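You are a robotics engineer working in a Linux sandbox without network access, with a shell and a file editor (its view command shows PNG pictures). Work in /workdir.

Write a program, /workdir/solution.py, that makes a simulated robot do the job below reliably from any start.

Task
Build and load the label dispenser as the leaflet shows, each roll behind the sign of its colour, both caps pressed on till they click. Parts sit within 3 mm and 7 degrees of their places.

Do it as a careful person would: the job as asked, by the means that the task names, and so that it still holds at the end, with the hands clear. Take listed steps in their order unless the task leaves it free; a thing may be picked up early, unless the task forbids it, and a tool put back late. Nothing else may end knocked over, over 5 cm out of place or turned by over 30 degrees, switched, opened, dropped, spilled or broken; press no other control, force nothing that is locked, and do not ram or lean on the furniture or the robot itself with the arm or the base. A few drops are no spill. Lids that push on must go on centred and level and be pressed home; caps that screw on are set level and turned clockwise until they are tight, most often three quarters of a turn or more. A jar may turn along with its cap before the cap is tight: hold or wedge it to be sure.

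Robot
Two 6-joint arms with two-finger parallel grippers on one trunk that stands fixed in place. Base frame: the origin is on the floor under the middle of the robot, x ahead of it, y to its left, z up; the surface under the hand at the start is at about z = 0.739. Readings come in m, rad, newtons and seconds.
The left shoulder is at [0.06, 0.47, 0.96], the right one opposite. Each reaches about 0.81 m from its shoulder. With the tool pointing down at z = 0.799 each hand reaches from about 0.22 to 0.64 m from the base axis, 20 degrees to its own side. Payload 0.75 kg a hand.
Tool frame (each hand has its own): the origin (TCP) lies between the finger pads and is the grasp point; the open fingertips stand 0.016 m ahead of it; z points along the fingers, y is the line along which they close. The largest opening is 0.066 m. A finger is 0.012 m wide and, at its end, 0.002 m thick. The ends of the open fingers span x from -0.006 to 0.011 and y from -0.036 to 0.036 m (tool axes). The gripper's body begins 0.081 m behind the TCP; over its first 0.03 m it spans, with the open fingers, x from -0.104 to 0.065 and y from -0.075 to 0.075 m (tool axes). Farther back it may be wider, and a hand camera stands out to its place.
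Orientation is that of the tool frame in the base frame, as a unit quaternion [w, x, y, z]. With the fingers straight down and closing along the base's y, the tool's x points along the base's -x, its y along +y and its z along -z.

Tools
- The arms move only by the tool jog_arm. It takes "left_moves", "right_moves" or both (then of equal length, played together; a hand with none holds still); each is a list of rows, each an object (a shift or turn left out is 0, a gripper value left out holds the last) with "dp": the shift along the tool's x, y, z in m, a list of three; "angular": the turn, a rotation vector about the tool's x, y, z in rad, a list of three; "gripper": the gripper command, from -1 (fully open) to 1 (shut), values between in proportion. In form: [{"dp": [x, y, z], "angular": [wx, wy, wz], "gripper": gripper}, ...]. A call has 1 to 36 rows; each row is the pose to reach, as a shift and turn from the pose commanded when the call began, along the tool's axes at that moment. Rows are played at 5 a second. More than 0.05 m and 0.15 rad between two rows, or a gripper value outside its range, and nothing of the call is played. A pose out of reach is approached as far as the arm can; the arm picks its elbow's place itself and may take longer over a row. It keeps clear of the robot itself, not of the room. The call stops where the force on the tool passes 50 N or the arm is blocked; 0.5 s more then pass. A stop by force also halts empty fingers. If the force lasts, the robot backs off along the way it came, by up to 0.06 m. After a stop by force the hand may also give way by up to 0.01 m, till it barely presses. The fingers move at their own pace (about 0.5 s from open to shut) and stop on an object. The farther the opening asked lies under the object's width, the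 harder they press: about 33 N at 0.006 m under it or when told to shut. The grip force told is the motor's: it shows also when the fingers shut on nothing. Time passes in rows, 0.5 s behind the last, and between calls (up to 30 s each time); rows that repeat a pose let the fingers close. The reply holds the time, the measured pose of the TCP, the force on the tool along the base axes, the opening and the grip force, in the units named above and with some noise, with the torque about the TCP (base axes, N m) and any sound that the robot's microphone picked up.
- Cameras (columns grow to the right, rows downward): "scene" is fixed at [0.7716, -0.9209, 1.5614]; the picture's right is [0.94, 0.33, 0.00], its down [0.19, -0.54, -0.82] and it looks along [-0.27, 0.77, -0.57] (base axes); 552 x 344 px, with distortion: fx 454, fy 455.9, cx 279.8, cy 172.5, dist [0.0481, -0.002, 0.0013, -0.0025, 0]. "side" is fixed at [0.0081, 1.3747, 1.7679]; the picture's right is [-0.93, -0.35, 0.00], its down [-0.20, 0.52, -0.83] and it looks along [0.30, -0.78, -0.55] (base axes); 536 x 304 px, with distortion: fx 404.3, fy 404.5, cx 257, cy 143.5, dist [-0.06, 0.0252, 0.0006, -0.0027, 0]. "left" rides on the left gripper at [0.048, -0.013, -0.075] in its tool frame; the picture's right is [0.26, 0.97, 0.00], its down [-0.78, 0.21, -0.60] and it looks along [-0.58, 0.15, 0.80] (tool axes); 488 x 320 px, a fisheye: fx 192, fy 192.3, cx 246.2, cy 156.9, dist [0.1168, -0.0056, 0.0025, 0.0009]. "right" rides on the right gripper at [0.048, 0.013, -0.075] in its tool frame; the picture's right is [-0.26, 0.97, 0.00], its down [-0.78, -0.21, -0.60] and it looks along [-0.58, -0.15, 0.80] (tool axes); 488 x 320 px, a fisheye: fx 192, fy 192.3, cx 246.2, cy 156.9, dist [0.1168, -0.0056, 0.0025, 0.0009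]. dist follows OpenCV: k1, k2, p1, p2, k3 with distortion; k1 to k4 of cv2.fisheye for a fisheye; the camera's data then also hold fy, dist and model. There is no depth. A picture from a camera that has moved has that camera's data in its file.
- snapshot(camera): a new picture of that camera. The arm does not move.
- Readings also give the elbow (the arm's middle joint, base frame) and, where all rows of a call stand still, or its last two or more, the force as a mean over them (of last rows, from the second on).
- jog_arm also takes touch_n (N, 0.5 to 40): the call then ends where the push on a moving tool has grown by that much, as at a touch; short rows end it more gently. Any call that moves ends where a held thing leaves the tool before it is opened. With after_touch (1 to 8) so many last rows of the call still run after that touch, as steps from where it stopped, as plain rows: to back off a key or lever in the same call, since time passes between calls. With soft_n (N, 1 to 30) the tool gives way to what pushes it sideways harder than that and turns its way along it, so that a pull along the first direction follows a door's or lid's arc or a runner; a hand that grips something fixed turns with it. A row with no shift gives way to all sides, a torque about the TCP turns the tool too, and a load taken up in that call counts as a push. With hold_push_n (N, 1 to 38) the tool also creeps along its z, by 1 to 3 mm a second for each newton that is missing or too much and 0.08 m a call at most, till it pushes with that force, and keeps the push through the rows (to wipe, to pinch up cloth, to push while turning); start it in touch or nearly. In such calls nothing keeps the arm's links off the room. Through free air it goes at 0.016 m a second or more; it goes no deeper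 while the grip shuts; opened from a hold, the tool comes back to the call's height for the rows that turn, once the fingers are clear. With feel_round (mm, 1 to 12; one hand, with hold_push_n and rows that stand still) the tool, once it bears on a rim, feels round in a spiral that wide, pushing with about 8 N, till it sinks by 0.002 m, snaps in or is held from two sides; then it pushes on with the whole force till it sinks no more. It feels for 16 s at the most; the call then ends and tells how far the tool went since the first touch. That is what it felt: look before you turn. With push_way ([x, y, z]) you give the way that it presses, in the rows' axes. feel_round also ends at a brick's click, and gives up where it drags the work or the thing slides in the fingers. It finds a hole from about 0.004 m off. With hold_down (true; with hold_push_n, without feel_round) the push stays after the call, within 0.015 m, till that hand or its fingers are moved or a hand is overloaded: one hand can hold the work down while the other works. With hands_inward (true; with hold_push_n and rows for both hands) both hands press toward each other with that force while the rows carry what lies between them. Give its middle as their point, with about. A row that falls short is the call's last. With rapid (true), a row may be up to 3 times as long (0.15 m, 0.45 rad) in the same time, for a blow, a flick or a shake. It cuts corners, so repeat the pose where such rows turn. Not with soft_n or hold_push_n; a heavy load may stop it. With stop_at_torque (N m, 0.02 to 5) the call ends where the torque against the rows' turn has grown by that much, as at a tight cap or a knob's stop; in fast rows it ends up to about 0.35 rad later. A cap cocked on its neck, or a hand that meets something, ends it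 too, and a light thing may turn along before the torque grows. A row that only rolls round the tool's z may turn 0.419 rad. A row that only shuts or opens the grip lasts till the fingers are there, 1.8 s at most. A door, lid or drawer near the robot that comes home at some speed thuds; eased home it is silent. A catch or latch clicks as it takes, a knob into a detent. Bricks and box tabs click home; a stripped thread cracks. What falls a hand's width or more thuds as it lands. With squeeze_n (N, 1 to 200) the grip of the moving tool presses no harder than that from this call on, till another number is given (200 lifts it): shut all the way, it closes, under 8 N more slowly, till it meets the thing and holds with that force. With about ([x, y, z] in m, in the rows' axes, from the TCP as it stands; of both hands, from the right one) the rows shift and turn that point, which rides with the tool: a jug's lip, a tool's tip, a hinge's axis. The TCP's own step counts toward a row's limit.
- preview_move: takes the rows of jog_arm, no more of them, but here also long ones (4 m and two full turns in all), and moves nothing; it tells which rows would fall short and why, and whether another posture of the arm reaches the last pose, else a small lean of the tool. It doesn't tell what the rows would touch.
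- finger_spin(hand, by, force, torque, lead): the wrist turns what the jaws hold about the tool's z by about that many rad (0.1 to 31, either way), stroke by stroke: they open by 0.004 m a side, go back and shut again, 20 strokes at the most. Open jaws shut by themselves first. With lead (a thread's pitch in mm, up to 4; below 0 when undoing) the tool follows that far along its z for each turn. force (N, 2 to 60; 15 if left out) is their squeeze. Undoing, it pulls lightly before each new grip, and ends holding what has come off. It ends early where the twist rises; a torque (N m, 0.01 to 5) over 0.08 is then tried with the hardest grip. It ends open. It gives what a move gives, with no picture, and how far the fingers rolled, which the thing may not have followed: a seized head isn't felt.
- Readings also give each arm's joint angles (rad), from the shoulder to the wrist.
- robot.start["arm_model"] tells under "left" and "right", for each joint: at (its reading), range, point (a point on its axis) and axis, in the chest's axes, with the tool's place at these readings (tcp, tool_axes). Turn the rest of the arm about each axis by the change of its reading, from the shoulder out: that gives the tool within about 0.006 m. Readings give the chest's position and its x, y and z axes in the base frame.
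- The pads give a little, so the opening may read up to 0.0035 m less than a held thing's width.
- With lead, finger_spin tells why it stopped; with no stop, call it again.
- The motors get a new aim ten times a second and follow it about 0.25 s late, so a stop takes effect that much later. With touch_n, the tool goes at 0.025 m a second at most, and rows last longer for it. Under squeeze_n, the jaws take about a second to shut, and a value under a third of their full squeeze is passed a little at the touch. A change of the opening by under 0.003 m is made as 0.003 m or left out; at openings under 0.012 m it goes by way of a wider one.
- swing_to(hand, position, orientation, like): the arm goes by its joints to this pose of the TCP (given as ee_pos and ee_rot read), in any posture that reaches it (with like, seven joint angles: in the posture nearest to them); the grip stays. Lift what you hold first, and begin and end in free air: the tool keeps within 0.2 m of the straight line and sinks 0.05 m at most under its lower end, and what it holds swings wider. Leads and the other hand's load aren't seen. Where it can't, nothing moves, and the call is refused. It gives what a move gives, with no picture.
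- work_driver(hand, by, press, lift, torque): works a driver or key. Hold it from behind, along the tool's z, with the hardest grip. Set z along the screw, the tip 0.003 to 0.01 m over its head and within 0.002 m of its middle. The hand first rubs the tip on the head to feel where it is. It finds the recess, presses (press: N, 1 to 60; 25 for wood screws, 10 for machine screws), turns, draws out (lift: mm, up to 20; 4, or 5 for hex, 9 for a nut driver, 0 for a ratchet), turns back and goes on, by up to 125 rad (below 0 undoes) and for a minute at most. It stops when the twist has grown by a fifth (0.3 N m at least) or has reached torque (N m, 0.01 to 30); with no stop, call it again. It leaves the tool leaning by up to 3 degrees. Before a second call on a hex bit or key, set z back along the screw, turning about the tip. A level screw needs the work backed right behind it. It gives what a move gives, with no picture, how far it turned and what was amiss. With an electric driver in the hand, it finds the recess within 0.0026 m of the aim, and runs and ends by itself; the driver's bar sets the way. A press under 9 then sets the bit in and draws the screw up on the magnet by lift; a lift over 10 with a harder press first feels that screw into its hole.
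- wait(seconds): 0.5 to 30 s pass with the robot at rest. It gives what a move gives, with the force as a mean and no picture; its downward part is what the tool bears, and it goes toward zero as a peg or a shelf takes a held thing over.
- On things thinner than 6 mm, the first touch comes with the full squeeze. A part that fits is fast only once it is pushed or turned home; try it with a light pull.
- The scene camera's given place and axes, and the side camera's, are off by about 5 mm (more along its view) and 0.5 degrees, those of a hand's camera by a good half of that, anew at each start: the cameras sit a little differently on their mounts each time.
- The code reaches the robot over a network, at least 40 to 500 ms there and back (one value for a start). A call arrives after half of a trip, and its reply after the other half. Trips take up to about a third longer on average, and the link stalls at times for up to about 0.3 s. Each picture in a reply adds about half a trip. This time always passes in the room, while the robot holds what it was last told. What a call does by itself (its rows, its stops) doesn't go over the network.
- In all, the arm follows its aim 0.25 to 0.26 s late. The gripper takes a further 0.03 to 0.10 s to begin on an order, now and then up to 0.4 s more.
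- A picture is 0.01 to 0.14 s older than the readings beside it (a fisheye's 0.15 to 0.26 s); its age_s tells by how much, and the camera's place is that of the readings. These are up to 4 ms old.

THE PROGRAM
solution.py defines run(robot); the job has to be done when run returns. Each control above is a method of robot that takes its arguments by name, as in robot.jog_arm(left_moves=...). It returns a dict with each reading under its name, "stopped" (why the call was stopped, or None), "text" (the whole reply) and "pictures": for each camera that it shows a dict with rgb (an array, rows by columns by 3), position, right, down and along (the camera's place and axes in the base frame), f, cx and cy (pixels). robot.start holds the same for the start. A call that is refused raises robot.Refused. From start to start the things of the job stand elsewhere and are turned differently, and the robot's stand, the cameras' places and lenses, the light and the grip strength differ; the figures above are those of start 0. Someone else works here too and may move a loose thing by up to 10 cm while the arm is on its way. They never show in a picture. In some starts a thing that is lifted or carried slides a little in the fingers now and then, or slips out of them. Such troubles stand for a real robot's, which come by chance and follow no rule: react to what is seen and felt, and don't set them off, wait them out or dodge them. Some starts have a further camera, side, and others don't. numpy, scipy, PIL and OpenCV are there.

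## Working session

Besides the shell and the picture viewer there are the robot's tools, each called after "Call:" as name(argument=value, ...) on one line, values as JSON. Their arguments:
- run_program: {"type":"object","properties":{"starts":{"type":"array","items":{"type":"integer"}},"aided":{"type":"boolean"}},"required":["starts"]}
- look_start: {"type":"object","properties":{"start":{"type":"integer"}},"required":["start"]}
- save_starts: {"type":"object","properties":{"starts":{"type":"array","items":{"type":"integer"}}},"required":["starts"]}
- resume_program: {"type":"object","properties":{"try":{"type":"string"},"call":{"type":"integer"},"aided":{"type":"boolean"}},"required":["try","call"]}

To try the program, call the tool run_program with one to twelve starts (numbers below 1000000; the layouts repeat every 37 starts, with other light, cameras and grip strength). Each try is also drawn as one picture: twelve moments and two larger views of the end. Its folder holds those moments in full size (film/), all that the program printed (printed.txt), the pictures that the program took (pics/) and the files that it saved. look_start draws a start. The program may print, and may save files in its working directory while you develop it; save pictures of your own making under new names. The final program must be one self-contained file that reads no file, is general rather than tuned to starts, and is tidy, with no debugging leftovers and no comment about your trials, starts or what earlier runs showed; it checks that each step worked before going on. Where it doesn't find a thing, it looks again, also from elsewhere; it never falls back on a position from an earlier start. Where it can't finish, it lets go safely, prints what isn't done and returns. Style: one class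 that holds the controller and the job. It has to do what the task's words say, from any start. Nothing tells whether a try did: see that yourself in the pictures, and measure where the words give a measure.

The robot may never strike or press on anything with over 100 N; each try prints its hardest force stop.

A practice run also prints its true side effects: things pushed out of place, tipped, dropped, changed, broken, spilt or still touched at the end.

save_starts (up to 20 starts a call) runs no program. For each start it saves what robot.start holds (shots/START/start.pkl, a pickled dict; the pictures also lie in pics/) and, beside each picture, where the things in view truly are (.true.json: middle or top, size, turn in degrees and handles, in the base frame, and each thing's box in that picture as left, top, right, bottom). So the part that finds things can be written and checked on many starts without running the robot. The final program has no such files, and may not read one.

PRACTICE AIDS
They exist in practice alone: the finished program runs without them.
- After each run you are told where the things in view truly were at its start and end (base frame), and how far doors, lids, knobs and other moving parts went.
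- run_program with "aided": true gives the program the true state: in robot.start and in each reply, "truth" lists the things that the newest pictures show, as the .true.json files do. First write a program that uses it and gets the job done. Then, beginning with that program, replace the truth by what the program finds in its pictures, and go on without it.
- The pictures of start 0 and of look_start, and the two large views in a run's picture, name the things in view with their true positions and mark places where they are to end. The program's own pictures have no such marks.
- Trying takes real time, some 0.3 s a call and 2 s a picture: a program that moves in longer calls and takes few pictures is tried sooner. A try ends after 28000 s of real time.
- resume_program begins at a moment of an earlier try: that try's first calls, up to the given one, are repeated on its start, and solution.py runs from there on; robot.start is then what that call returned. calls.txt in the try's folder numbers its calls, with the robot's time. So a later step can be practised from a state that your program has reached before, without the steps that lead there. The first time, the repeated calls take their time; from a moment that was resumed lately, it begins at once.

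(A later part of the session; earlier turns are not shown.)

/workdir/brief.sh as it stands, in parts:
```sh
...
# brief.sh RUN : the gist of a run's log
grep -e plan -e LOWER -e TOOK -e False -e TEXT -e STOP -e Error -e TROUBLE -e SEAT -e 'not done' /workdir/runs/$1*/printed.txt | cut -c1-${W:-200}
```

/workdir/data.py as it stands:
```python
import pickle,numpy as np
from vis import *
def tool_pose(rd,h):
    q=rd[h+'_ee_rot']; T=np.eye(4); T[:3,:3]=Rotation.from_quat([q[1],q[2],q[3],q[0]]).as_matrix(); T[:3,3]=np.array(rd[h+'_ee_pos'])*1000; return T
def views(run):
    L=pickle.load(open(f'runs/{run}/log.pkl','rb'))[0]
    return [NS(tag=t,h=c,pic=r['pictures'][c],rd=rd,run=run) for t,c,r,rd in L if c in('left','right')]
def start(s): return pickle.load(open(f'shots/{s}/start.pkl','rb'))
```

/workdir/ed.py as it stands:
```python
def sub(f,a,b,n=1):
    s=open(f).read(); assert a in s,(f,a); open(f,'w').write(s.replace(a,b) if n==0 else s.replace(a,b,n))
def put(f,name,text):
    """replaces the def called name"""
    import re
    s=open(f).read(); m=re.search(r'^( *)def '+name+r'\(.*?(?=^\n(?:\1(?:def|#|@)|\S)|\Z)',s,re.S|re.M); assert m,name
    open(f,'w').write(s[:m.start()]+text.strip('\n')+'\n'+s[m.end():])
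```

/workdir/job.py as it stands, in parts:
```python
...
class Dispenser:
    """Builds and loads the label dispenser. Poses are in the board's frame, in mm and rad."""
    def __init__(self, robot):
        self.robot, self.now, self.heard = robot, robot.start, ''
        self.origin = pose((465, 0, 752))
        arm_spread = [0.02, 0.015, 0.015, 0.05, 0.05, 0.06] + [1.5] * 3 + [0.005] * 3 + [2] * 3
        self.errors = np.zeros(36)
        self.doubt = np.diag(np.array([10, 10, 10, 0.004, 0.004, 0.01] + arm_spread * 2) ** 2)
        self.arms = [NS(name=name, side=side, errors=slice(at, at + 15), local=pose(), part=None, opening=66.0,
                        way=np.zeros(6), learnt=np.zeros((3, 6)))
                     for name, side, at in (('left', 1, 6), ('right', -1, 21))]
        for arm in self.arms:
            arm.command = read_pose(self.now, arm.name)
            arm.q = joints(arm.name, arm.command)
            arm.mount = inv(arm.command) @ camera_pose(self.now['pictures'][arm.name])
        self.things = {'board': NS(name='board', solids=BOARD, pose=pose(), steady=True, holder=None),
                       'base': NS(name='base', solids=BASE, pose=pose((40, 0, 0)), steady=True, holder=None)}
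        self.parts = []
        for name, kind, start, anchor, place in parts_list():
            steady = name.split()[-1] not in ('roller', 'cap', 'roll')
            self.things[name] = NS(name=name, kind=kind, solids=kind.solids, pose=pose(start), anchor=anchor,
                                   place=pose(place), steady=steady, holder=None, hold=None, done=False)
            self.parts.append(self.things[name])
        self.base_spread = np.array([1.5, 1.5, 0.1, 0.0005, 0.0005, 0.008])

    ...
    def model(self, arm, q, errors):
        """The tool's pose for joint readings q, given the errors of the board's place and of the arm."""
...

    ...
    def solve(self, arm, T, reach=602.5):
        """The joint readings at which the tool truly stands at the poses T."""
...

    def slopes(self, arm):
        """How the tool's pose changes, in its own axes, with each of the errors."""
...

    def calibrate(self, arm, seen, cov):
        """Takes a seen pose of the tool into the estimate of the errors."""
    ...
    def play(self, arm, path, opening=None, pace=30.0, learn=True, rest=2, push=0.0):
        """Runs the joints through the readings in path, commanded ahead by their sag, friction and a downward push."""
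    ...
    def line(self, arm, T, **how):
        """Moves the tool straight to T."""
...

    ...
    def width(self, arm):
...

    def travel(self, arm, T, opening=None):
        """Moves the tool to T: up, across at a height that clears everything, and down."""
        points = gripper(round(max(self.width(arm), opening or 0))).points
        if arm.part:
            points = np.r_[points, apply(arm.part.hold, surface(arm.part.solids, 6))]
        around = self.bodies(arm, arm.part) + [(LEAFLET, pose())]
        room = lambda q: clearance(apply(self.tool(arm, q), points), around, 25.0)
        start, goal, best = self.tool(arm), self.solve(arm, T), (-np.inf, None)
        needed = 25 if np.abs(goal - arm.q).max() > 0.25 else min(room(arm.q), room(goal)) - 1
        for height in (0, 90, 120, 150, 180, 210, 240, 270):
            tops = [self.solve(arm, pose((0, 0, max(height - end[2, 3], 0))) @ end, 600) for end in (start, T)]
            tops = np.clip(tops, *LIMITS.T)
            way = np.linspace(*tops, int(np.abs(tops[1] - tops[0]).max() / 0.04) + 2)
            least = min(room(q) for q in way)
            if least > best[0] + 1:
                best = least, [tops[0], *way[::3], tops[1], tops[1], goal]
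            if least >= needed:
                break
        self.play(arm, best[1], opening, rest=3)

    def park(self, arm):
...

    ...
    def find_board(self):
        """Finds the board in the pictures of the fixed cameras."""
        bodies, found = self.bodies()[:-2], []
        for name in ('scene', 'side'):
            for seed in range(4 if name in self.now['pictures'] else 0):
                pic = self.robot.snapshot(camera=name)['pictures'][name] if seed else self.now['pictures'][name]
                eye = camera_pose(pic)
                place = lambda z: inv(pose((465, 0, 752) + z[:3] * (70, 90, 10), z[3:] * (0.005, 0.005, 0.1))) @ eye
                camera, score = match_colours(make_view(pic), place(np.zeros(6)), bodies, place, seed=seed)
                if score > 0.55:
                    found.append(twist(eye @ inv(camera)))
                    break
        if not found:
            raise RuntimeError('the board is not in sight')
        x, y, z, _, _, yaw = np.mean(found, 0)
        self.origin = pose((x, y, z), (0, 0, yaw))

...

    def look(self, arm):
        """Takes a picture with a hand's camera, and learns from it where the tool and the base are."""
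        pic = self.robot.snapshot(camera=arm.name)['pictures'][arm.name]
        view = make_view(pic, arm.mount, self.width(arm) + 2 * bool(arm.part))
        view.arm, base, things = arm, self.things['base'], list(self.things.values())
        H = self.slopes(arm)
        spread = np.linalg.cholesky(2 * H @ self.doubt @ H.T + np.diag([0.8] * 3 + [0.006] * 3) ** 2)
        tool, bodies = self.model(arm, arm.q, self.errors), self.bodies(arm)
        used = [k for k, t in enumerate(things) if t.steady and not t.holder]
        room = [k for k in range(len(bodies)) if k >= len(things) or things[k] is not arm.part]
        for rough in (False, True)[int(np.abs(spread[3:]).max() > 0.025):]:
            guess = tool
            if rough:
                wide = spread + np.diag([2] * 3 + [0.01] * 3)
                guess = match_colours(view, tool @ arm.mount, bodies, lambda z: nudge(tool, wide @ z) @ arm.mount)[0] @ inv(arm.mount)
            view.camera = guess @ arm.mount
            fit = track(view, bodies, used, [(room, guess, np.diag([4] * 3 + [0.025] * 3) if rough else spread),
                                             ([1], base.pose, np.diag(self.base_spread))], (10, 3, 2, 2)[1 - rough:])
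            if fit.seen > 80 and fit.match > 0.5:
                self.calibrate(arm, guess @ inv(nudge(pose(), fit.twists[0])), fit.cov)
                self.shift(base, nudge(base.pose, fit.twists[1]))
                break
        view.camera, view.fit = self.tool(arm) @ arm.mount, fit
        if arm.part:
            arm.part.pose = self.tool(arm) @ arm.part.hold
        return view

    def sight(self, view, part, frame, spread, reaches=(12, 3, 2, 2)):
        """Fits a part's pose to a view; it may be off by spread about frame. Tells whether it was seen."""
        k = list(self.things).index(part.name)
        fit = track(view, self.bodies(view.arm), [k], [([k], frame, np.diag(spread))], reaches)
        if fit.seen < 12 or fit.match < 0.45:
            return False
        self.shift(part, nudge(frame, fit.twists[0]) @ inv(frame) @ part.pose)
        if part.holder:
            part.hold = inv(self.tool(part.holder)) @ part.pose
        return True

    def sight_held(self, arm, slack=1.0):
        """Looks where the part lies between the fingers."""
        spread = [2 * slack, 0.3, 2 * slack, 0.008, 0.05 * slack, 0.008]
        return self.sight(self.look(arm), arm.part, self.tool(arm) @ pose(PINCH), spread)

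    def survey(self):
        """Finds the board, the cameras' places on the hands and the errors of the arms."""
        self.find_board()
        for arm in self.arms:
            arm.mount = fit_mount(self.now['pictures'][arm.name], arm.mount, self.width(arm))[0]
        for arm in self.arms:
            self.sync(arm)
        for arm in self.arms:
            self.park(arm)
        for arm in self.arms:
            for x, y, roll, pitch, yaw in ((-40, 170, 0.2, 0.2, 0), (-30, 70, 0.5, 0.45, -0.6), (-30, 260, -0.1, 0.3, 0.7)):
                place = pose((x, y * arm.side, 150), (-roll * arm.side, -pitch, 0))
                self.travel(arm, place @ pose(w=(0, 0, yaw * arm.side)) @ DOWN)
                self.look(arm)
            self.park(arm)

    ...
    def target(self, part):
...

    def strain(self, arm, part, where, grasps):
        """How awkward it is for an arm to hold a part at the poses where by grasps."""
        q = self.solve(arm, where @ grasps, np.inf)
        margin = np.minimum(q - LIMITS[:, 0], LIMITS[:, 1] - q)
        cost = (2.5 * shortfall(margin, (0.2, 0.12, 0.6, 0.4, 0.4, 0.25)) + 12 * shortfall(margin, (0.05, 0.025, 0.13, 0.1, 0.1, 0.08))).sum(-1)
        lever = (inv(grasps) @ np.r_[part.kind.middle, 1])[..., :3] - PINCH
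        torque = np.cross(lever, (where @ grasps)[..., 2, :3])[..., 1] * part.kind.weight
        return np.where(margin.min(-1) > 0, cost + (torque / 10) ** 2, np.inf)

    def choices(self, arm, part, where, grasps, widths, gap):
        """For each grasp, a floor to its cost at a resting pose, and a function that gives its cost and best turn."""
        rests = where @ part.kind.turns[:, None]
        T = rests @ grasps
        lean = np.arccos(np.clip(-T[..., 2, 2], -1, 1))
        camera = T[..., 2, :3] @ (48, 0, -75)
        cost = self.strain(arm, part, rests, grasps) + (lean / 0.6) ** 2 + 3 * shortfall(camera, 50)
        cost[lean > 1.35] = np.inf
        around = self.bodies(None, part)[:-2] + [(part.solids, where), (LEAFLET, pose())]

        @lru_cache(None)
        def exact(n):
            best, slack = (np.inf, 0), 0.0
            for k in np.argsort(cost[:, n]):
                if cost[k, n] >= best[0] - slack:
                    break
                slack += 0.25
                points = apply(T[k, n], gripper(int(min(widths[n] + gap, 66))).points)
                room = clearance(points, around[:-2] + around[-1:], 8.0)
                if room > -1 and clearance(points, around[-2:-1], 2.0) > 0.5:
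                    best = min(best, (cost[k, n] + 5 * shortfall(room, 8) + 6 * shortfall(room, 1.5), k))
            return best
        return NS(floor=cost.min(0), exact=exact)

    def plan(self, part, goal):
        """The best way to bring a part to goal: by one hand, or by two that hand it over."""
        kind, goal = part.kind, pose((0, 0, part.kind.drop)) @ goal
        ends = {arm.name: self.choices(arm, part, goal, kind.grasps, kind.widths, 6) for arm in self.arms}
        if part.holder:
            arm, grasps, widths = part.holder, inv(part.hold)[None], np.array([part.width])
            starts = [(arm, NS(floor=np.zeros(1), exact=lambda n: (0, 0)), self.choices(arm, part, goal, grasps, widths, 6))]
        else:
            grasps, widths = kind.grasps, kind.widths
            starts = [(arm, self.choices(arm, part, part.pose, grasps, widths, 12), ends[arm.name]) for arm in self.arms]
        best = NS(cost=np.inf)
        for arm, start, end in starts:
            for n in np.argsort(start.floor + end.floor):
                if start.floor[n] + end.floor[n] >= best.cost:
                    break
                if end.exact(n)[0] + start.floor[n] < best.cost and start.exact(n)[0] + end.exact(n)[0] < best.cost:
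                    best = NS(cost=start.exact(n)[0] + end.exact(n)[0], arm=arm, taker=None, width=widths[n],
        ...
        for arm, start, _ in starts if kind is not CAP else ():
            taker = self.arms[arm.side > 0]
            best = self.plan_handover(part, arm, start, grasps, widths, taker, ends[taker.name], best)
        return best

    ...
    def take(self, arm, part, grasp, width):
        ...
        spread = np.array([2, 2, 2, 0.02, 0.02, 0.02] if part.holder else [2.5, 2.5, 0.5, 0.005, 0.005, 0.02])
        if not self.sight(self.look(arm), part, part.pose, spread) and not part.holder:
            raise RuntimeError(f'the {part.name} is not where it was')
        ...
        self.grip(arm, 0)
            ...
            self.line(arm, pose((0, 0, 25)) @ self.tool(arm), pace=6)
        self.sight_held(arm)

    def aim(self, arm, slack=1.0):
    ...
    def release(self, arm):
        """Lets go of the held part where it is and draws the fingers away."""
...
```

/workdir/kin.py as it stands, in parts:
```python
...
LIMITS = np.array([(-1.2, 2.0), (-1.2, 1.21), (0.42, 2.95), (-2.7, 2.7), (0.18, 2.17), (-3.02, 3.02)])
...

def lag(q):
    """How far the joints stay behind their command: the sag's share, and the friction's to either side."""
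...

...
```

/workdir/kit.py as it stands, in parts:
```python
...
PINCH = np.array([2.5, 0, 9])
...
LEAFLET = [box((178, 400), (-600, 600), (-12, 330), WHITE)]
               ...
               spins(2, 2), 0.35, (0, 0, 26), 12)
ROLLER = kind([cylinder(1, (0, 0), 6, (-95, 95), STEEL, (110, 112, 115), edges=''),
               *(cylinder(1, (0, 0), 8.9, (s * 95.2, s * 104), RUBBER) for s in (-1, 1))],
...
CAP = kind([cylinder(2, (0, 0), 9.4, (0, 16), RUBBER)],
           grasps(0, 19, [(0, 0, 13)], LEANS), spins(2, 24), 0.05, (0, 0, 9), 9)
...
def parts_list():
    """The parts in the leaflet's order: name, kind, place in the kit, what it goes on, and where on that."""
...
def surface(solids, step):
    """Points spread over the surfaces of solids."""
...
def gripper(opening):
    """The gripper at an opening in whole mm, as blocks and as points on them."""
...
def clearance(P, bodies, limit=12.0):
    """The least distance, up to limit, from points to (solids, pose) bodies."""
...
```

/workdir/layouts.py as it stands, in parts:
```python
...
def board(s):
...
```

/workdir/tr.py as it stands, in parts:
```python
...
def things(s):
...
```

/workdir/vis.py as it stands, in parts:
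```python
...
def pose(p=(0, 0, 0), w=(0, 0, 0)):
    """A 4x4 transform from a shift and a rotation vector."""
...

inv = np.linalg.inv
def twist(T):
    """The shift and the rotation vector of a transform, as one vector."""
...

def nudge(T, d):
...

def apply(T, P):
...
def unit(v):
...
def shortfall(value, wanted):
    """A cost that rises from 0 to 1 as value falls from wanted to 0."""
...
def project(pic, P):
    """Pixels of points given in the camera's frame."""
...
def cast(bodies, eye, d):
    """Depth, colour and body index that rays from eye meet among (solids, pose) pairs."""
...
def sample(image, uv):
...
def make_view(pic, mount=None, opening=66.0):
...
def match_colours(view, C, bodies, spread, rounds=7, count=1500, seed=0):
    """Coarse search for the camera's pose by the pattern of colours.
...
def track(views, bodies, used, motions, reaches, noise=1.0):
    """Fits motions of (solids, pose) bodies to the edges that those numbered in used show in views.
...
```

```bash
cd /workdir && python - <<'E'
from ed import *
put('job.py','bodies','''
    def bodies(self, without=None):
        """The things of the job, as (solids, pose) pairs."""
        return [(t.solids, t.pose) for t in self.things.values() if not (without and t.name == without.name)]

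    def other(self, arm):
        return self.arms[arm.side > 0]

    def hand(self, arm):
        return gripper(round(self.width(arm))).solids, self.tool(arm)
''')
sub('job.py',"around = self.bodies(arm, arm.part) + [(LEAFLET, pose())]","around = self.bodies(arm.part) + [self.hand(self.other(arm)), (LEAFLET, pose())]")
sub('job.py',"bodies, found = self.bodies()[:-2], []","bodies, found = self.bodies(), []")
sub('job.py',"around = self.bodies(None, part)[:-2] + [(part.solids, where), (LEAFLET, pose())]","around = self.bodies(part) + [(LEAFLET, pose())]")
sub('job.py',"clearance(points, around[:-2] + around[-1:], 8.0)","clearance(points, around, 8.0)")
sub('job.py',"clearance(points, around[-2:-1], 2.0)","clearance(points, [(part.solids, where)], 2.0)")
sub('job.py',"taker = self.arms[arm.side > 0]","taker = self.other(arm)")
sub('job.py','''        q = self.solve(arm, where @ grasps, np.inf)
        margin = np.minimum(q - LIMITS[:, 0], LIMITS[:, 1] - q)
        cost = (2.5 * shortfall(margin, (0.2, 0.12, 0.6, 0.4, 0.4, 0.25)) + 12 * shortfall(margin, (0.05, 0.025, 0.13, 0.1, 0.1, 0.08))).sum(-1)
''','')
sub('job.py',"return np.where(margin.min(-1) > 0, cost + (torque / 10) ** 2, np.inf)","return awkwardness(self.solve(arm, where @ grasps, np.inf)) + (torque / 10) ** 2")
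sub('kin.py',"def lag(q):",'''def awkwardness(q):
    """A cost for joint angles near their limits."""
    margin = np.minimum(q - LIMITS[:, 0], LIMITS[:, 1] - q)
    cost = 2.5 * shortfall(margin, (0.2, 0.12, 0.6, 0.4, 0.4, 0.25)) + 12 * shortfall(margin, (0.05, 0.025, 0.13, 0.1, 0.1, 0.08))
    return np.where(margin.min(-1) > 0, cost.sum(-1), np.inf)

def lag(q):''')
put('job.py','look','''
    def look(self, arm):
        """Takes a picture with a hand's camera, and learns from it where the tool and the base are."""
        pic = self.robot.snapshot(camera=arm.name)['pictures'][arm.name]
        view = make_view(pic, arm.mount, self.width(arm) + 2 * bool(arm.part))
        view.arm, view.others, base = arm, [self.hand(self.other(arm))], self.things['base']
        H = self.slopes(arm)
        spread = np.linalg.cholesky(2 * H @ self.doubt @ H.T + np.diag([0.8] * 3 + [0.006] * 3) ** 2)
        tool, bodies = self.model(arm, arm.q, self.errors), self.bodies()
        used = [k for k, t in enumerate(self.things.values()) if t.steady]
        room = [k for k, t in enumerate(self.things.values()) if t is not arm.part]
        for rough in (False, True)[int(np.abs(spread[3:]).max() > 0.025):]:
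            guess = tool
            if rough:
                wide = spread + np.diag([2] * 3 + [0.01] * 3)
                guess = match_colours(view, tool @ arm.mount, bodies, lambda z: nudge(tool, wide @ z) @ arm.mount)[0] @ inv(arm.mount)
            view.camera = guess @ arm.mount
            fit = track([view], bodies, used, [(room, guess, np.diag([4] * 3 + [0.025] * 3) if rough else spread),
                                               ([1], base.pose, np.diag(self.base_spread))], (10, 3, 2, 2)[1 - rough:])
            if fit.seen > 80 and fit.match > 0.5:
                self.calibrate(arm, guess @ inv(nudge(pose(), fit.twists[0])), fit.cov)
                self.shift(base, nudge(base.pose, fit.twists[1]))
                break
        view.camera, view.fit, view.base = self.tool(arm) @ arm.mount, fit, base.pose
        if arm.part:
            arm.part.pose = self.tool(arm) @ arm.part.hold
        return view

    def look_twice(self, arm):
        """Views from the other hand and from this one, made to agree on where the base is."""
        views = [self.look(self.other(arm)), self.look(arm)]
        views[0].camera = views[1].base @ inv(views[0].base) @ views[0].camera
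        return views

    def watch(self, arm, part, goal):
        """Brings an idle hand to where its camera sees from the side how the other one sets a part down at goal."""
        worker = self.other(arm)
        poses = [goal, pose((0, 0, part.kind.depth + 12)) @ goal]
        P = np.concatenate([apply(T, surface(part.solids, 25)) for T in poses])
        P = P[::len(P) // 60 + 1]
        cameras = pose(P.mean(0)) @ viewpoints(arm.side)
        tools = cameras @ pose(-arm.mount[:3, 3])
        sights = P.mean(0) - cameras[:, :3, 3]
        solids, held = self.hand(worker)
        hands = [(solids, T @ inv(part.pose) @ held) for T in poses] if part.holder else [(solids, held)]
        costs = (awkwardness(self.solve(arm, tools, np.inf)) + np.linalg.norm(sights, axis=1) / 50
                 + 3 * (1 - np.abs(unit(sights) @ held[:3, 1])))
        around, best = self.bodies(part) + hands, (np.inf, None)
        for k in np.argsort(costs):
            if costs[k] >= best[0] - 0.5:
                break
            room = clearance(apply(tools[k], gripper(66).points), around + [(solids, held), (part.solids, part.pose)], 45.0)
            if room > 22:
                eye = cameras[k, :3, 3]
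                shown = cast(around, eye, unit(P - eye))[0] > np.linalg.norm(P - eye, axis=1) - 15
                shown = shown * sample(arm.window.free, project(arm.window.pic, apply(inv(tools[k] @ arm.mount), P)))
                best = min(best, (costs[k] + 8 * (1 - shown.mean()) + 6 * shortfall(room, 45), k))
        if best[1] is not None:
            self.travel(arm, tools[best[1]], 66)
''')
put('job.py','sight','''
    def sight(self, views, part, frame, spread, reaches=(12, 3, 2, 2)):
        """Fits a part's pose to views; it may be off by spread about frame. Tells whether it was seen."""
        k = list(self.things).index(part.name)
        fit = track(views, self.bodies(), [k], [([k], frame, np.diag(spread))], reaches, 0.7)
        if fit.seen < 10 or fit.match < 0.5:
            return False
        self.shift(part, nudge(frame, fit.twists[0]) @ inv(frame) @ part.pose)
        if part.holder:
            part.hold = inv(self.tool(part.holder)) @ part.pose
        return True
''')
put('job.py','sight_held','''
    def sight_held(self, views, arm, slack=1.0):
        """Looks where the part lies between an arm's fingers."""
        spread = [2 * slack, 0.3, 2 * slack, 0.008, 0.05 * slack, 0.008]
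        return self.sight(views, arm.part, self.tool(arm) @ pose(PINCH), spread)
''')
sub('job.py',"self.width(arm))[0]\n","self.width(arm))[0]\n            arm.window = make_view(self.now['pictures'][arm.name], arm.mount)\n")
sub('job.py',"self.sight(self.look(arm), part, part.pose, spread","self.sight([self.look(arm)], part, part.pose, spread",0)
sub('job.py',"        self.sight_held(arm)\n","        self.sight_held([self.look(arm)], arm)\n")
open('kit.py','a').write('''
@lru_cache(None)
def viewpoints(side):
    """Places on one side of a point, with the tool's axes, from which a hand's camera sees it past the fingers."""
    return np.array([pose(w=(0, 0, -side * bearing)) @ pose(w=(0, rise - np.pi / 2, 0)) @ pose((0, 0, distance), (np.pi, 0, 0))
                     @ pose(w=(0, 0, roll)) @ pose(w=(0, 0.26, 0)) for bearing, rise, distance, roll in
                     product((0.4, 0.7, 1.0, 1.3), (0.55, 0.8), (190, 230, 280), (-1.4, -0.7, 0, 0.7, 1.4))])
''')
sub('kit.py',"(110, 112, 115), edges='')","(150, 152, 155))")
put('job.py','aim','''
    def aim(self, arm, anchor, slack=1.0):
        """Looks from both hands at the held part and at what it goes on."""
        views = self.look_twice(arm)
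        if anchor.name == 'guide bar':
            self.sight(views, anchor, anchor.pose, [0.6, 0.6, 0.1, 0.001, 0.001, 0.004], (3, 2, 2))
        return self.sight_held(views, arm, slack) or self.sight_held(views, arm, 4)

    def misfit(self, part, goal):
        """How far a part's middle is from where goal puts it, and its turn from there, leaving out its symmetries."""
        turns, middle = part.kind.turns, part.kind.middle
        T = inv(goal) @ part.pose
        turn = twist(max(T @ turns, key=lambda M: np.trace(M)))[3:]
        if len(turns) > 2:
            turn *= np.abs(twist(turns[1])[3:]) < 1e-6
        return apply(T, middle) - middle, turn

    def rise(self, part, goal):
        """How far the higher end of a part stands above where goal puts it."""
        shift, turn = self.misfit(part, goal)
        return shift[2] + np.abs(turn[[1, 0]]) @ part.solids[0].hi[:2]
''')
put('job.py','lower','''
    def stir(self, arm, T, radius, push):
        """Leads the tool round T in a small circle while it pushes down."""
        ring = [(radius * np.cos(a), radius * np.sin(a), 0) for a in np.arange(8) * np.pi / 4] + [(0, 0, 0)]
        self.play(arm, [self.solve(arm, pose(aside) @ T) for aside in ring], learn=False, rest=1, push=push)

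    def lower(self, arm, goal):
        """Lowers the held part toward goal, stirring it where it catches."""
        part = arm.part
        height = lambda: part.pose[2, 3] - goal[2, 3]
        above = lambda level: pose((0, 0, level)) @ goal @ inv(part.hold)
        level, floor = part.kind.depth + 2, part.kind.drop
        while level > floor and height() > floor + 0.7:
            level = max(level - 3.5, floor)
            self.line(arm, above(level), pace=3, learn=False, rest=1)
            if height() - level > 2.8:
                level = height()
                self.stir(arm, above(level - 0.5), 1.8, 2.5)
                if height() > level - 1.5:
                    return
                level = height()
''')
put('job.py','press','''
    def press(self, arm, goal):
        """Pushes the held cap down on the middle of its post, harder and harder; tells whether it clicked."""
        part = arm.part
        for push in (6, 12, 17, 22, 27, 32, 37, 42):
            if 'snap' not in self.heard:
                T = pose((0, 0, part.pose[2, 3] - goal[2, 3] - 0.5)) @ goal @ inv(part.hold)
                if push in (6, 32):
                    self.stir(arm, T, 1.0, push)
                else:
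                    self.line(arm, T, learn=False, push=push)
        return 'snap' in self.heard
''')
put('job.py','put','''
    def put(self, arm, plan):
        """Sets the held part down as planned, trying again while it lands on a rim; tells whether it let go."""
        part, anchor = arm.part, self.things[plan.anchor]
        depth = part.kind.depth
        goal = lambda aside=(0, 0): pose((*aside, 0)) @ anchor.pose @ plan.place @ plan.turn
        above = lambda height, aside=(0, 0): pose((0, 0, height)) @ goal(aside) @ inv(part.hold)
        self.travel(arm, above(depth + 28))
        self.watch(self.other(arm), part, goal())
        self.aim(arm, anchor)
        for attempt in range(10):
            if np.abs(twist(part.hold @ plan.grasp) / (7, 7, 7, 0.2, 0.2, 0.2)).max() > 1:
                return False
            self.line(arm, above(depth + 10), pace=8)
            aside = 0.4 * max(attempt - 2, 0) ** 0.7 * np.array([np.cos(2.4 * attempt), np.sin(2.4 * attempt)])
            self.aim(arm, anchor, 0.6)
            self.line(arm, above(depth + 5, aside), pace=5)
            self.settle(arm, above(depth + 4, aside), 0.9)
            self.heard = ''
            self.lower(arm, goal(aside))
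            self.aim(arm, anchor)
            if self.rise(part, goal()) < part.kind.drop + (3.5 if attempt < 2 else 5):
                if part.kind is CAP and plan.final:
                    part.clicked = self.press(arm, goal())
                self.release(arm)
                return True
            self.line(arm, pose((0, 0, goal()[2, 3] + depth + 12 - part.pose[2, 3])) @ self.tool(arm), pace=4)
        raise RuntimeError(f'the {part.name} does not go in')
''')
put('job.py','carry','''
    def advance(self, part):
        """Takes the next step with a part: picks it up, hands it over, or sets it down and checks how it sits."""
        plan = self.route(part)
        if plan.cost == np.inf:
            raise RuntimeError(f'no hand can bring the {part.name} to its place')
        arm = plan.arm
        self.park(self.other(arm))
        if not part.holder:
            self.take(arm, part, plan.grasp, plan.width)
        elif plan.taker:
            self.travel(arm, plan.meeting @ plan.grasp)
            self.sight_held([self.look(arm)], arm)
            self.take(plan.taker, part, plan.second, plan.second_width)
        elif self.put(arm, plan):
            views = self.look_twice(arm)
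            part.pose = self.things[plan.anchor].pose @ plan.place
            part.done = self.sight(views, part, part.pose, [1.5, 1.5, 2, 0.03, 0.02, 0.02]) and self.seated(part)
''')
put('job.py','install','''
    def seated(self, part):
        shift, turn = self.misfit(part, self.target(part))
        return np.linalg.norm(shift) < 2.6 and np.linalg.norm(turn) < 0.1 and (part.kind is not CAP or part.clicked)
''')
sub('job.py',"hold=None, done=False)","hold=None, done=False, clicked=False)")
E
cat > dev.py <<'E'
import sys; sys.path.insert(0,'/workdir')
import job, vis, time, pickle, traceback
from job import *
np.set_printoptions(suppress=True,linewidth=200,precision=1)
def f6(d): return f'[{d[0]:.1f} {d[1]:.1f} {d[2]:.1f} | {d[3]*1e3:.0f} {d[4]*1e3:.0f} {d[5]*1e3:.0f}]'
class Spy:
    def __init__(s,r,d): s.r=r; s.truth=r.start.get('truth'); s.d=d
    def __getattr__(s,k): return getattr(s.r,k)
    def snapshot(s,**k):
        o=s.r.snapshot(**k); s.truth=o.get('truth'); s.d.calls+=1
        pickle.dump((s.d.calls,s.d.now['t'],k['camera'],s.truth,nudge(s.d.origin,s.d.errors[:6]),{n:t.pose for n,t in s.d.things.items()}),open('truth.pkl','ab')); return o
class Dev(Dispenser):
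    def __init__(self,robot):
        self.n=0; self.calls=0; super().__init__(Spy(robot,self))
    def say(self,*a):
        print(f"{self.calls}",*a,file=open('log.txt','a'))
    def call(self,control,**kw):
        self.calls+=1; w=[self.width(a) for a in self.arms]
        try: super().call(control,**kw)
        finally:
            for l in self.now['text'].split('\n'):
                if not l.startswith(('t:','left','right','chest')) and l.strip(): self.say('TEXT',l[:200])
            if self.now['stopped']: self.say('STOPPED',self.now['stopped'])
            for a,w0 in zip(self.arms,w):
                if a.part and abs(self.width(a)-w0)>1.2: self.say('WIDTH',a.name,f'{w0:.1f} -> {self.width(a):.1f}')
    def look(self,arm):
        before=self.tool(arm); v=super().look(arm); self.n+=1; v.n=self.n
        self.say(f'  look {self.n}',arm.name[0],v.fit.seen,round(v.fit.match,2),f6(twist(inv(before)@self.tool(arm))),'base',f6(twist(self.things['base'].pose)-[40,0,0,0,0,0]),f'w {self.width(arm):.1f}')
        v.keep=dict(pic={k:x for k,x in v.pic.items() if k!='rgb'},png=cv2.imencode('.png',v.pic['rgb'])[1],hand=arm.name,mount=arm.mount,width=self.width(arm),truth=self.robot.truth,t=self.now['t'],call=self.calls,sights=[])
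        self.keep(v); return v
    def keep(self,v):
        if not hasattr(v,'keep'): return
        held=[a.part.name for a in self.arms if a.part]
        pickle.dump(dict(v.keep,camera=v.camera,state={n:t.pose for n,t in self.things.items()},held=held[0] if held else None,tools=[(self.tool(a),self.width(a)) for a in self.arms],origin=nudge(self.origin,self.errors[:6])),open(f'view{v.n:03d}.pkl','wb'))
    def sight(self,views,part,frame,spread,*a,**k):
        before=part.pose; fits=[]; tr=job.track
        def spy(*a): fits.append(tr(*a)); return fits[-1]
        job.track=spy
        try: ok=super().sight(views,part,frame,spread,*a,**k)
        finally: job.track=tr
        self.say('    sight',part.name,ok,fits[-1].seen,round(fits[-1].match,2),f6(fits[-1].twists[0]),'at',f6(twist(part.pose)))
        if hasattr(views[-1],'keep'): views[-1].keep['sights'].append((part.name,before,frame,spread,[v.n for v in views if hasattr(v,'n')]))
        for v in views: self.keep(v)
        return ok
    def settle(self,arm,T,within,tries=3):
        t=[]; line=self.line
        off=lambda: f6(np.r_[self.tool(arm)[:3,3]-T[:3,3],twist(self.tool(arm)@inv(T))[3:]])
        t.append(off())
        def spy(*a,**k): line(*a,**k); t.append(off())
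        self.line=spy
        try: return super().settle(arm,T,within,tries)
        finally: del self.line; self.say('    settle',*t)
    def route(self,part):
        t=time.process_time(); p=super().route(part); o=f'plan {part.name} {time.process_time()-t:.1f}s cost {p.cost:.1f}'
        if p.cost<np.inf: o+=f' {p.arm.name} at {apply(p.grasp,PINCH)} dir {(part.pose@p.grasp)[:2,2]*57} cam {(part.pose@p.grasp)[2,:3]@(48,0,-75):.0f}'+(f' HANDOVER {apply(p.second,PINCH)}' if p.taker else '')+' SPARE'*(not p.final)
        self.say(o); return p
    def traced(self,tag,f,arm,goal):
        t=[]; play=self.play; part=arm.part
        def spy(a,path,**k):
            play(a,path,**k); T=self.tool(a,path[-1]); t.append(f"{'P%.0f_'%k['push'] if 'push' in k else ''}{(T@part.hold)[2,3]-goal[2,3]:.0f}:({part.pose[0,3]-goal[0,3]:.1f} {part.pose[1,3]-goal[1,3]:.1f} {part.pose[2,3]-goal[2,3]:.1f} F{self.now[arm.name+'_wrist_force'][2]:.0f})")
        self.play=spy
        try: return f(arm,goal)
        finally: del self.play; self.say(tag,*t,f6(twist(part.pose@inv(goal))).split('|')[1])
    def lower(self,arm,goal): return self.traced('  LOWER',super().lower,arm,goal)
    def press(self,arm,goal): return self.traced('  PRESS',super().press,arm,goal)
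    def rise(self,part,goal):
        r=super().rise(part,goal); self.say('  RISE',round(r,1),f6(np.r_[self.misfit(part,goal)])); return r
    def seated(self,part):
        r=super().seated(part); self.say('  SEAT',part.name,r,f6(np.r_[self.misfit(part,self.target(part))])); return r
    def take(self,arm,part,grasp,width):
        super().take(arm,part,grasp,width)
        if part.holder: self.say('  TOOK',part.name,f'w {self.width(arm):.1f}','slip',f6(twist(inv(part.hold)@inv(grasp))))
    def advance(self,part):
        self.save(); super().advance(part)
    def save(self):
        st={k:v for k,v in self.__dict__.items() if k not in('robot','now')}
        w=[a.window for a in self.arms]
        for a in self.arms: a.window=NS(free=a.window.free.astype(np.uint8),pic={k:x for k,x in a.window.pic.items() if k!='rgb'})
        pickle.dump(st,open(f'state_{self.calls}.pkl','wb'))
        for a,x in zip(self.arms,w): a.window=x
    @classmethod
    def load(cls,robot,path):
        d=cls.__new__(cls); d.__dict__.update(pickle.load(open(path,'rb'))); d.robot,d.now=Spy(robot,d),robot.start
        for name,kind,_,anchor,place in parts_list(): d.things[name].kind,d.things[name].solids,d.things[name].place=kind,kind.solids,pose(place)
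        return d
E
cat > solution.py <<'E'
import sys; sys.path.insert(0,'/workdir')
from dev import *
def run(robot):
    t=time.time(); d=Dev(robot); d.survey()
    for p in d.parts:
        try:
            for _ in range(6):
                if not p.done: d.advance(p)
        except Exception as e:
            d.say('TROUBLE',repr(e),traceback.format_exc() if type(e) is not RuntimeError else ''); d.robot.snapshot(camera='scene')
        if any(a.part for a in d.arms): break
    print('wall',time.time()-t,'cpu',time.process_time(),[p.name for p in d.parts if not p.done])
E
cat > t_watch.py <<'E'
from job import *
from data import start
from layouts import board
import time,sys
np.set_printoptions(suppress=True,precision=2,linewidth=200)
for s in map(int,sys.argv[1:]):
    st=start(s); d=Dispenser(NS(start=st)); c,a=board(s); d.origin=pose(c*1000,(0,0,a))
    for arm in d.arms: arm.window=make_view(st['pictures'][arm.name],arm.mount)
    for p in d.parts:
        while p.name in('divider 1','divider 4','far roller','guide bar','left cap','yellow roll','green roll','red sign'):
            pl=d.route(p)
            if not p.holder: p.holder,p.hold,p.width=pl.arm,inv(pl.grasp),pl.width
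            elif pl.taker: p.holder,p.hold,p.width=pl.taker,inv(pl.second),pl.second_width
            else:
                g=d.things[pl.anchor].pose@pl.place@pl.turn; p.pose=pose((0,0,p.kind.depth+28))@g; pl.arm.q=d.solve(pl.arm,p.pose@pl.grasp); st[pl.arm.name+'_gripper_width']=p.width/1000
                def tr(arm,T,o): print(p.name,arm.name,((T@arm.mount)[:3,3]-g[:3,3]).round(),T[:3,0],d.solve(arm,T),end=' ')
                d.travel=tr; t=time.time(); d.watch(d.other(pl.arm),p,g); print(round(time.time()-t,1)); break
        p.pose=d.target(p); p.holder=None
E
python t_watch.py 1 6
```

```text
divider 1 left [-40. 156. 143.] [-0.95 -0.13  0.27] [ 0.69  0.93  1.21  1.39  0.85 -0.03] 0.6
divider 4 right [ -67. -230.  190.] [-0.95  0.13  0.27] [ 0.43  0.43  2.01  1.59  0.89 -0.44] 0.9
far roller right [ -50. -188.  211.] [-0.51  0.5   0.7 ] [0.28 0.24 2.05 1.33 0.89 0.5 ] 0.9
guide bar left [-188.   76.  144.] [0.4  0.51 0.76] [ 1.61  0.66  1.79 -1.55  1.14 -0.12] 0.3
left cap left [-52. 189. 139.] [-0.95 -0.13  0.27] [ 0.32  0.42  2.13  1.45  1.05 -0.58] 0.8
yellow roll left [-181.   76.  126.] [-0.09 -0.64  0.76] [ 1.23  0.47  2.08 -2.32  0.76 -1.08] 0.7
green roll left [-149.   63.  105.] [ 0.26 -0.11  0.96] [ 1.33  0.78  1.55 -1.89  0.85 -0.8 ] 0.4
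red sign left [-149.   63.  127.] [-0.09 -0.64  0.76] [ 1.34  0.52  2.31 -2.37  1.   -0.85] 0.7
divider 1 left [-49. 189. 164.] [-0.95 -0.13  0.27] [0.41 1.08 0.76 1.16 1.11 0.24] 0.7
divider 4 right [ -67. -230.  190.] [ 0.64 -0.01  0.76] [0.58 0.62 1.67 2.1  0.59 1.38] 0.7
far roller right [ -49. -188.  211.] [-0.51  0.5   0.7 ] [0.31 0.77 1.06 1.04 1.11 0.98] 0.9
guide bar right [-188.  -76.  144.] [ 0.4  -0.51  0.76] [ 1.28  0.65  1.72 -1.68  0.98 -0.2 ] 0.5
left cap left [-35. 128. 155.] [ 0.14 -0.5   0.86] [0.28 0.45 1.97 1.56 0.82 0.88] 0.7
yellow roll right [ -48. -189.  141.] [-0.95  0.13  0.27] [0.31 0.88 0.99 1.15 1.18 0.19] 0.9
green roll left [-40. 154. 171.] [-0.51 -0.5   0.7 ] [0.43 0.83 0.98 1.02 1.03 1.07] 1.0
red sign right [-149.  -63.  127.] [-0.49  0.83  0.27] [ 1.02  0.63  1.73 -2.3   0.4  -1.89] 0.2
```

Call:
run_program(starts=[3,19], aided=true)

```text
start 3: the program ran to its end; ended at 717 s after 336 calls; force stops 1, the hardest at 50 N; side effects: ld bar is still touched; ld cap1 is still touched; picture: runs/014_start3/film.png
truly, at the start (base frame, m): divider plate middle [0.493, 0.258, 0.783], turned -94.0 degrees; divider plate middle [0.49, 0.214, 0.783], turned -94.0 degrees; divider plate middle [0.486, 0.169, 0.783], turned -94.0 degrees; divider plate middle [0.483, 0.124, 0.783], turned -94.0 degrees; roller middle [0.315, 0.204, 0.772], turned -94.0 degrees; roller middle [0.371, 0.2, 0.772], turned -94.0 degrees; sticker roll middle [0.46, -0.333, 0.791], turned -94.0 degrees; lane sign middle [0.35, -0.401, 0.773], turned -94.0 degrees; sticker roll middle [0.454, -0.418, 0.791], turned -94.0 degrees; lane sign middle [0.361, -0.251, 0.773], turned -94.0 degrees; sticker roll middle [0.466, -0.248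, 0.791], turned -94.0 degrees; lane sign middle [0.356, -0.326, 0.773], turned -94.0 degrees; guide bar middle [0.29, -0.055, 0.77], turned -94.0 degrees; push cap middle [0.28, -0.255, 0.765], turned -94.0 degrees; push cap middle [0.275, -0.325, 0.765], turned -94.0 degrees; dispenser base middle [0.434, -0.066, 0.78], turned -94.0 degrees
truly, at the end (base frame, m): divider plate middle [0.465, 0.022, 0.789], turned -94.0 degrees; divider plate middle [0.461, -0.038, 0.789], turned -94.0 degrees; divider plate middle [0.456, -0.098, 0.789], turned 86.0 degrees; divider plate middle [0.452, -0.157, 0.789], turned 86.0 degrees; roller middle [0.485, -0.068, 0.807], turned -94.0 degrees; roller middle [0.433, -0.063, 0.807], turned -94.0 degrees; sticker roll middle [0.46, -0.333, 0.791], turned -94.0 degrees; lane sign middle [0.35, -0.401, 0.773], turned -94.0 degrees; sticker roll middle [0.454, -0.418, 0.791], turned -94.0 degrees; lane sign middle [0.361, -0.251, 0.773], turned -94.0 degrees; sticker roll middle [0.466, -0.249, 0.791], turned -94.0 degrees; lane sign middle [0.356, -0.326, 0.773], turned -94.0 degrees; guide bar middle [0.37, -0.061, 0.79], turned -94.0 degrees; push cap middle [0.378, 0.037, 0.805], turned 26.0 degrees; push cap middle [0.363, -0.159, 0.807], turned -79.0 degrees; dispenser base middle [0.434, -0.066, 0.78], turned -94.0 degrees
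wall 740.3001470565796 cpu 82.347476113 ['right cap', 'yellow roll', 'red roll', 'green roll', 'red sign', 'yellow sign', 'green sign']

start 19: the program ran to its end; ended at 1592 s after 699 calls; force stops 0; side effects: none; picture: runs/014_start19/film.png
truly, at the start (base frame, m): divider plate middle [0.629, 0.262, 0.777], turned -94.0 degrees; divider plate middle [0.625, 0.217, 0.777], turned -94.0 degrees; divider plate middle [0.622, 0.172, 0.777], turned -94.0 degrees; divider plate middle [0.619, 0.128, 0.777], turned -94.0 degrees; roller middle [0.451, 0.208, 0.765], turned -94.0 degrees; roller middle [0.507, 0.204, 0.765], turned -94.0 degrees; sticker roll middle [0.594, -0.329, 0.784], turned -94.0 degrees; lane sign middle [0.484, -0.396, 0.767], turned -94.0 degrees; sticker roll middle [0.588, -0.414, 0.784], turned -94.0 degrees; lane sign middle [0.495, -0.247, 0.767], turned -94.0 degrees; sticker roll middle [0.6, -0.245, 0.784], turned -94.0 degrees; lane sign middle [0.489, -0.322, 0.767], turned -94.0 degrees; guide bar middle [0.425, -0.051, 0.763], turned -94.0 degrees; push cap middle [0.414, -0.251, 0.758], turned -94.0 degrees; push cap middle [0.409, -0.32, 0.758], turned -94.0 degrees; dispenser kit board middle [0.529, -0.059, 0.751], turned -94.0 degrees
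truly, at the end (base frame, m): divider plate middle [0.6, 0.026, 0.783], turned -94.0 degrees; divider plate middle [0.596, -0.034, 0.783], turned 86.0 degrees; divider plate middle [0.591, -0.094, 0.783], turned 86.0 degrees; divider plate middle [0.586, -0.153, 0.783], turned 86.0 degrees; roller middle [0.62, -0.064, 0.8], turned -95.0 degrees; roller middle [0.567, -0.058, 0.8], turned -95.0 degrees; sticker roll middle [0.598, -0.005, 0.831], turned -95.0 degrees; lane sign middle [0.51, 0.003, 0.798], turned -94.0 degrees; sticker roll middle [0.593, -0.064, 0.83], turned -95.0 degrees; lane sign middle [0.506, -0.056, 0.798], turned -94.0 degrees; sticker roll middle [0.588, -0.123, 0.83], turned -95.0 degrees; lane sign middle [0.502, -0.116, 0.798], turned -95.0 degrees; guide bar middle [0.506, -0.056, 0.783], turned -94.0 degrees; push cap middle [0.513, 0.041, 0.798], turned 71.0 degrees; push cap middle [0.498, -0.155, 0.798], turned -169.0 degrees; dispenser base middle [0.569, -0.062, 0.774], turned -94.0 degrees
wall 1528.8152287006378 cpu 153.357863958 []
```

```bash
cd /workdir; cat > brief.sh <<'E'
#!/bin/bash
# brief.sh RUN : the gist of a run's log
grep -h -e PRESS -e False -e TEXT -e STOP -e Error -e TROUBLE -e SEAT -e WIDTH -e RISE -e 'not done' "${@:2}" /workdir/runs/$1*/log.txt | cut -c1-${W:-260}
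E
./brief.sh 014_start3; ./brief.sh 014_start19
```

```text
58   RISE 0.6 [0.3 -0.3 0.4 | 5 4 0]
63   SEAT divider 1 True [-0.2 0.3 0.8 | 2 2 1]
104   RISE 0.7 [0.3 0.1 0.6 | 3 -3 2]
109   SEAT divider 2 True [-0.4 -0.4 0.4 | 0 6 2]
136   RISE 1.2 [0.7 -0.8 0.5 | 11 -13 1]
141   SEAT divider 3 True [-0.2 -0.2 0.6 | 12 -3 1]
165   RISE 1.9 [0.0 -0.2 1.6 | 1 -5 -3]
170   SEAT divider 4 True [-0.5 -0.6 1.2 | 5 -7 4]
194   RISE 5.6 [3.5 3.7 4.0 | 16 0 -11]
199   SEAT far roller True [0.7 1.8 -0.2 | -5 0 0]
224   RISE 6.4 [2.0 0.3 5.9 | -5 0 -6]
229   SEAT near roller True [-0.9 0.7 2.3 | -8 0 1]
257   RISE 0.4 [1.0 0.1 -0.1 | 4 -2 6]
262   SEAT guide bar True [1.3 0.4 -0.3 | 1 -12 3]
293   RISE 1.7 [-0.5 -0.9 1.7 | 5 3 0]
297 TEXT heard: snap
297   PRESS P6_1:(0.9 -0.4 1.7 F11) P12_1:(0.6 -1.0 1.7 F8) P17_1:(0.6 -1.0 1.7 F10) P22_1:(0.8 -0.9 0.5 F24)  -2 1 -1]
302   SEAT left cap True [0.0 -0.8 0.2 | 4 10 0]
329   RISE 2.1 [1.9 0.3 2.1 | 4 0 -0]
335 TEXT stops so far: 1, the hardest at 50 N
335 TEXT stopped in row 10 (right hand): the force on the tool passed its limit at 50 N (the readings are from after the stop); the commanded pose is now the measured one
335 STOPPED stopped in row 10 (right hand): the force on the tool passed its limit at 50 N (the readings are from after the stop); the commanded pose is now the measured one
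335   PRESS P6_2:(1.4 0.6 2.1 F10) P12_2:(1.4 0.6 2.0 F15) P17_1:(0.9 0.4 2.0 F8) P22_1:(1.2 0.3 1.3 F24) P27_1:(1.0 -0.1 -0.8 F26)  0 -1 5]
335 TROUBLE RuntimeError('stopped in row 10 (right hand): the force on the tool passed its limit at 50 N (the readings are from after the stop); the commanded pose is now the measured one') 
66   RISE 0.4 [-0.2 -0.3 0.4 | -0 -0 0]
71   SEAT divider 1 True [0.4 0.3 0.2 | 1 2 -1]
118   RISE 0.6 [-0.4 -0.3 0.5 | 1 2 -2]
123   SEAT divider 2 True [0.4 0.1 0.3 | -1 4 0]
176   RISE 0.5 [-0.5 -0.4 0.4 | 7 -1 1]
181   SEAT divider 3 True [0.5 0.2 0.3 | 1 -1 0]
210   RISE 1.3 [-0.8 0.3 1.1 | -7 3 -0]
215   SEAT divider 4 True [-0.1 0.1 0.7 | 2 -2 1]
242   RISE 2.0 [0.1 4.1 1.6 | 4 0 -3]
247   SEAT far roller False [-53.1 4.1 -0.2 | -3 0 -2]
275   RISE 8.8 [-0.1 -0.5 8.6 | -2 -0 -2]
280   SEAT far roller False [-0.4 -2.8 -0.9 | 8 -0 7]
307   RISE 7.9 [-0.6 0.6 7.3 | 6 0 -1]
312   SEAT far roller True [0.8 0.8 -0.2 | -1 0 3]
339   RISE 3.6 [3.4 1.9 3.3 | 3 0 -10]
344   SEAT near roller True [-1.0 2.3 -0.1 | -1 0 -5]
375   RISE 2.5 [-0.2 0.7 1.9 | 5 1 2]
380   SEAT guide bar True [-0.4 0.4 0.7 | 2 -18 -2]
410   RISE 2.0 [0.2 -0.2 2.0 | 2 -2 -0]
412 TEXT heard: snap
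412   PRESS P6_1:(-0.3 0.2 1.7 F11) P12_1:(-0.2 0.2 0.1 F16)  5 2 2]
417   SEAT left cap True [0.2 -0.2 0.7 | -3 -2 -0]
443   RISE 2.6 [-0.5 -0.4 2.5 | 12 4 0]
445 TEXT heard: snap
445   PRESS P6_2:(-0.8 -0.0 2.3 F9) P12_2:(-0.9 0.1 0.9 F16)  0 2 -0]
450   SEAT right cap True [1.4 0.0 0.4 | -5 -7 -0]
479   RISE 15.0 [-7.8 -11.8 14.9 | -3 0 2]
493   RISE 15.4 [-8.4 -11.6 15.2 | -9 -0 -1]
512   RISE 1.3 [0.8 0.3 1.0 | -12 -0 5]
517   SEAT yellow roll True [0.4 -0.0 0.7 | 11 -0 0]
565   RISE -0.1 [-1.8 -0.4 -0.2 | 3 -0 4]
570   SEAT red roll True [0.0 -0.4 1.2 | 9 -0 -2]
597   RISE 3.0 [0.8 1.3 2.9 | -2 -0 -1]
602   SEAT green roll True [-1.2 0.5 -0.1 | 4 -0 -8]
626   RISE 0.1 [-0.1 -0.5 0.1 | 0 4 -0]
631   SEAT red sign True [0.1 -0.5 -0.4 | -4 1 0]
660   RISE 0.5 [0.1 0.1 0.4 | -2 -30 -2]
665   SEAT yellow sign True [1.1 -0.0 -0.3 | -6 2 8]
694   RISE 1.2 [-0.0 0.5 0.7 | 31 -10 -7]
699   SEAT green sign True [0.6 0.6 -0.2 | -4 4 -1]
```

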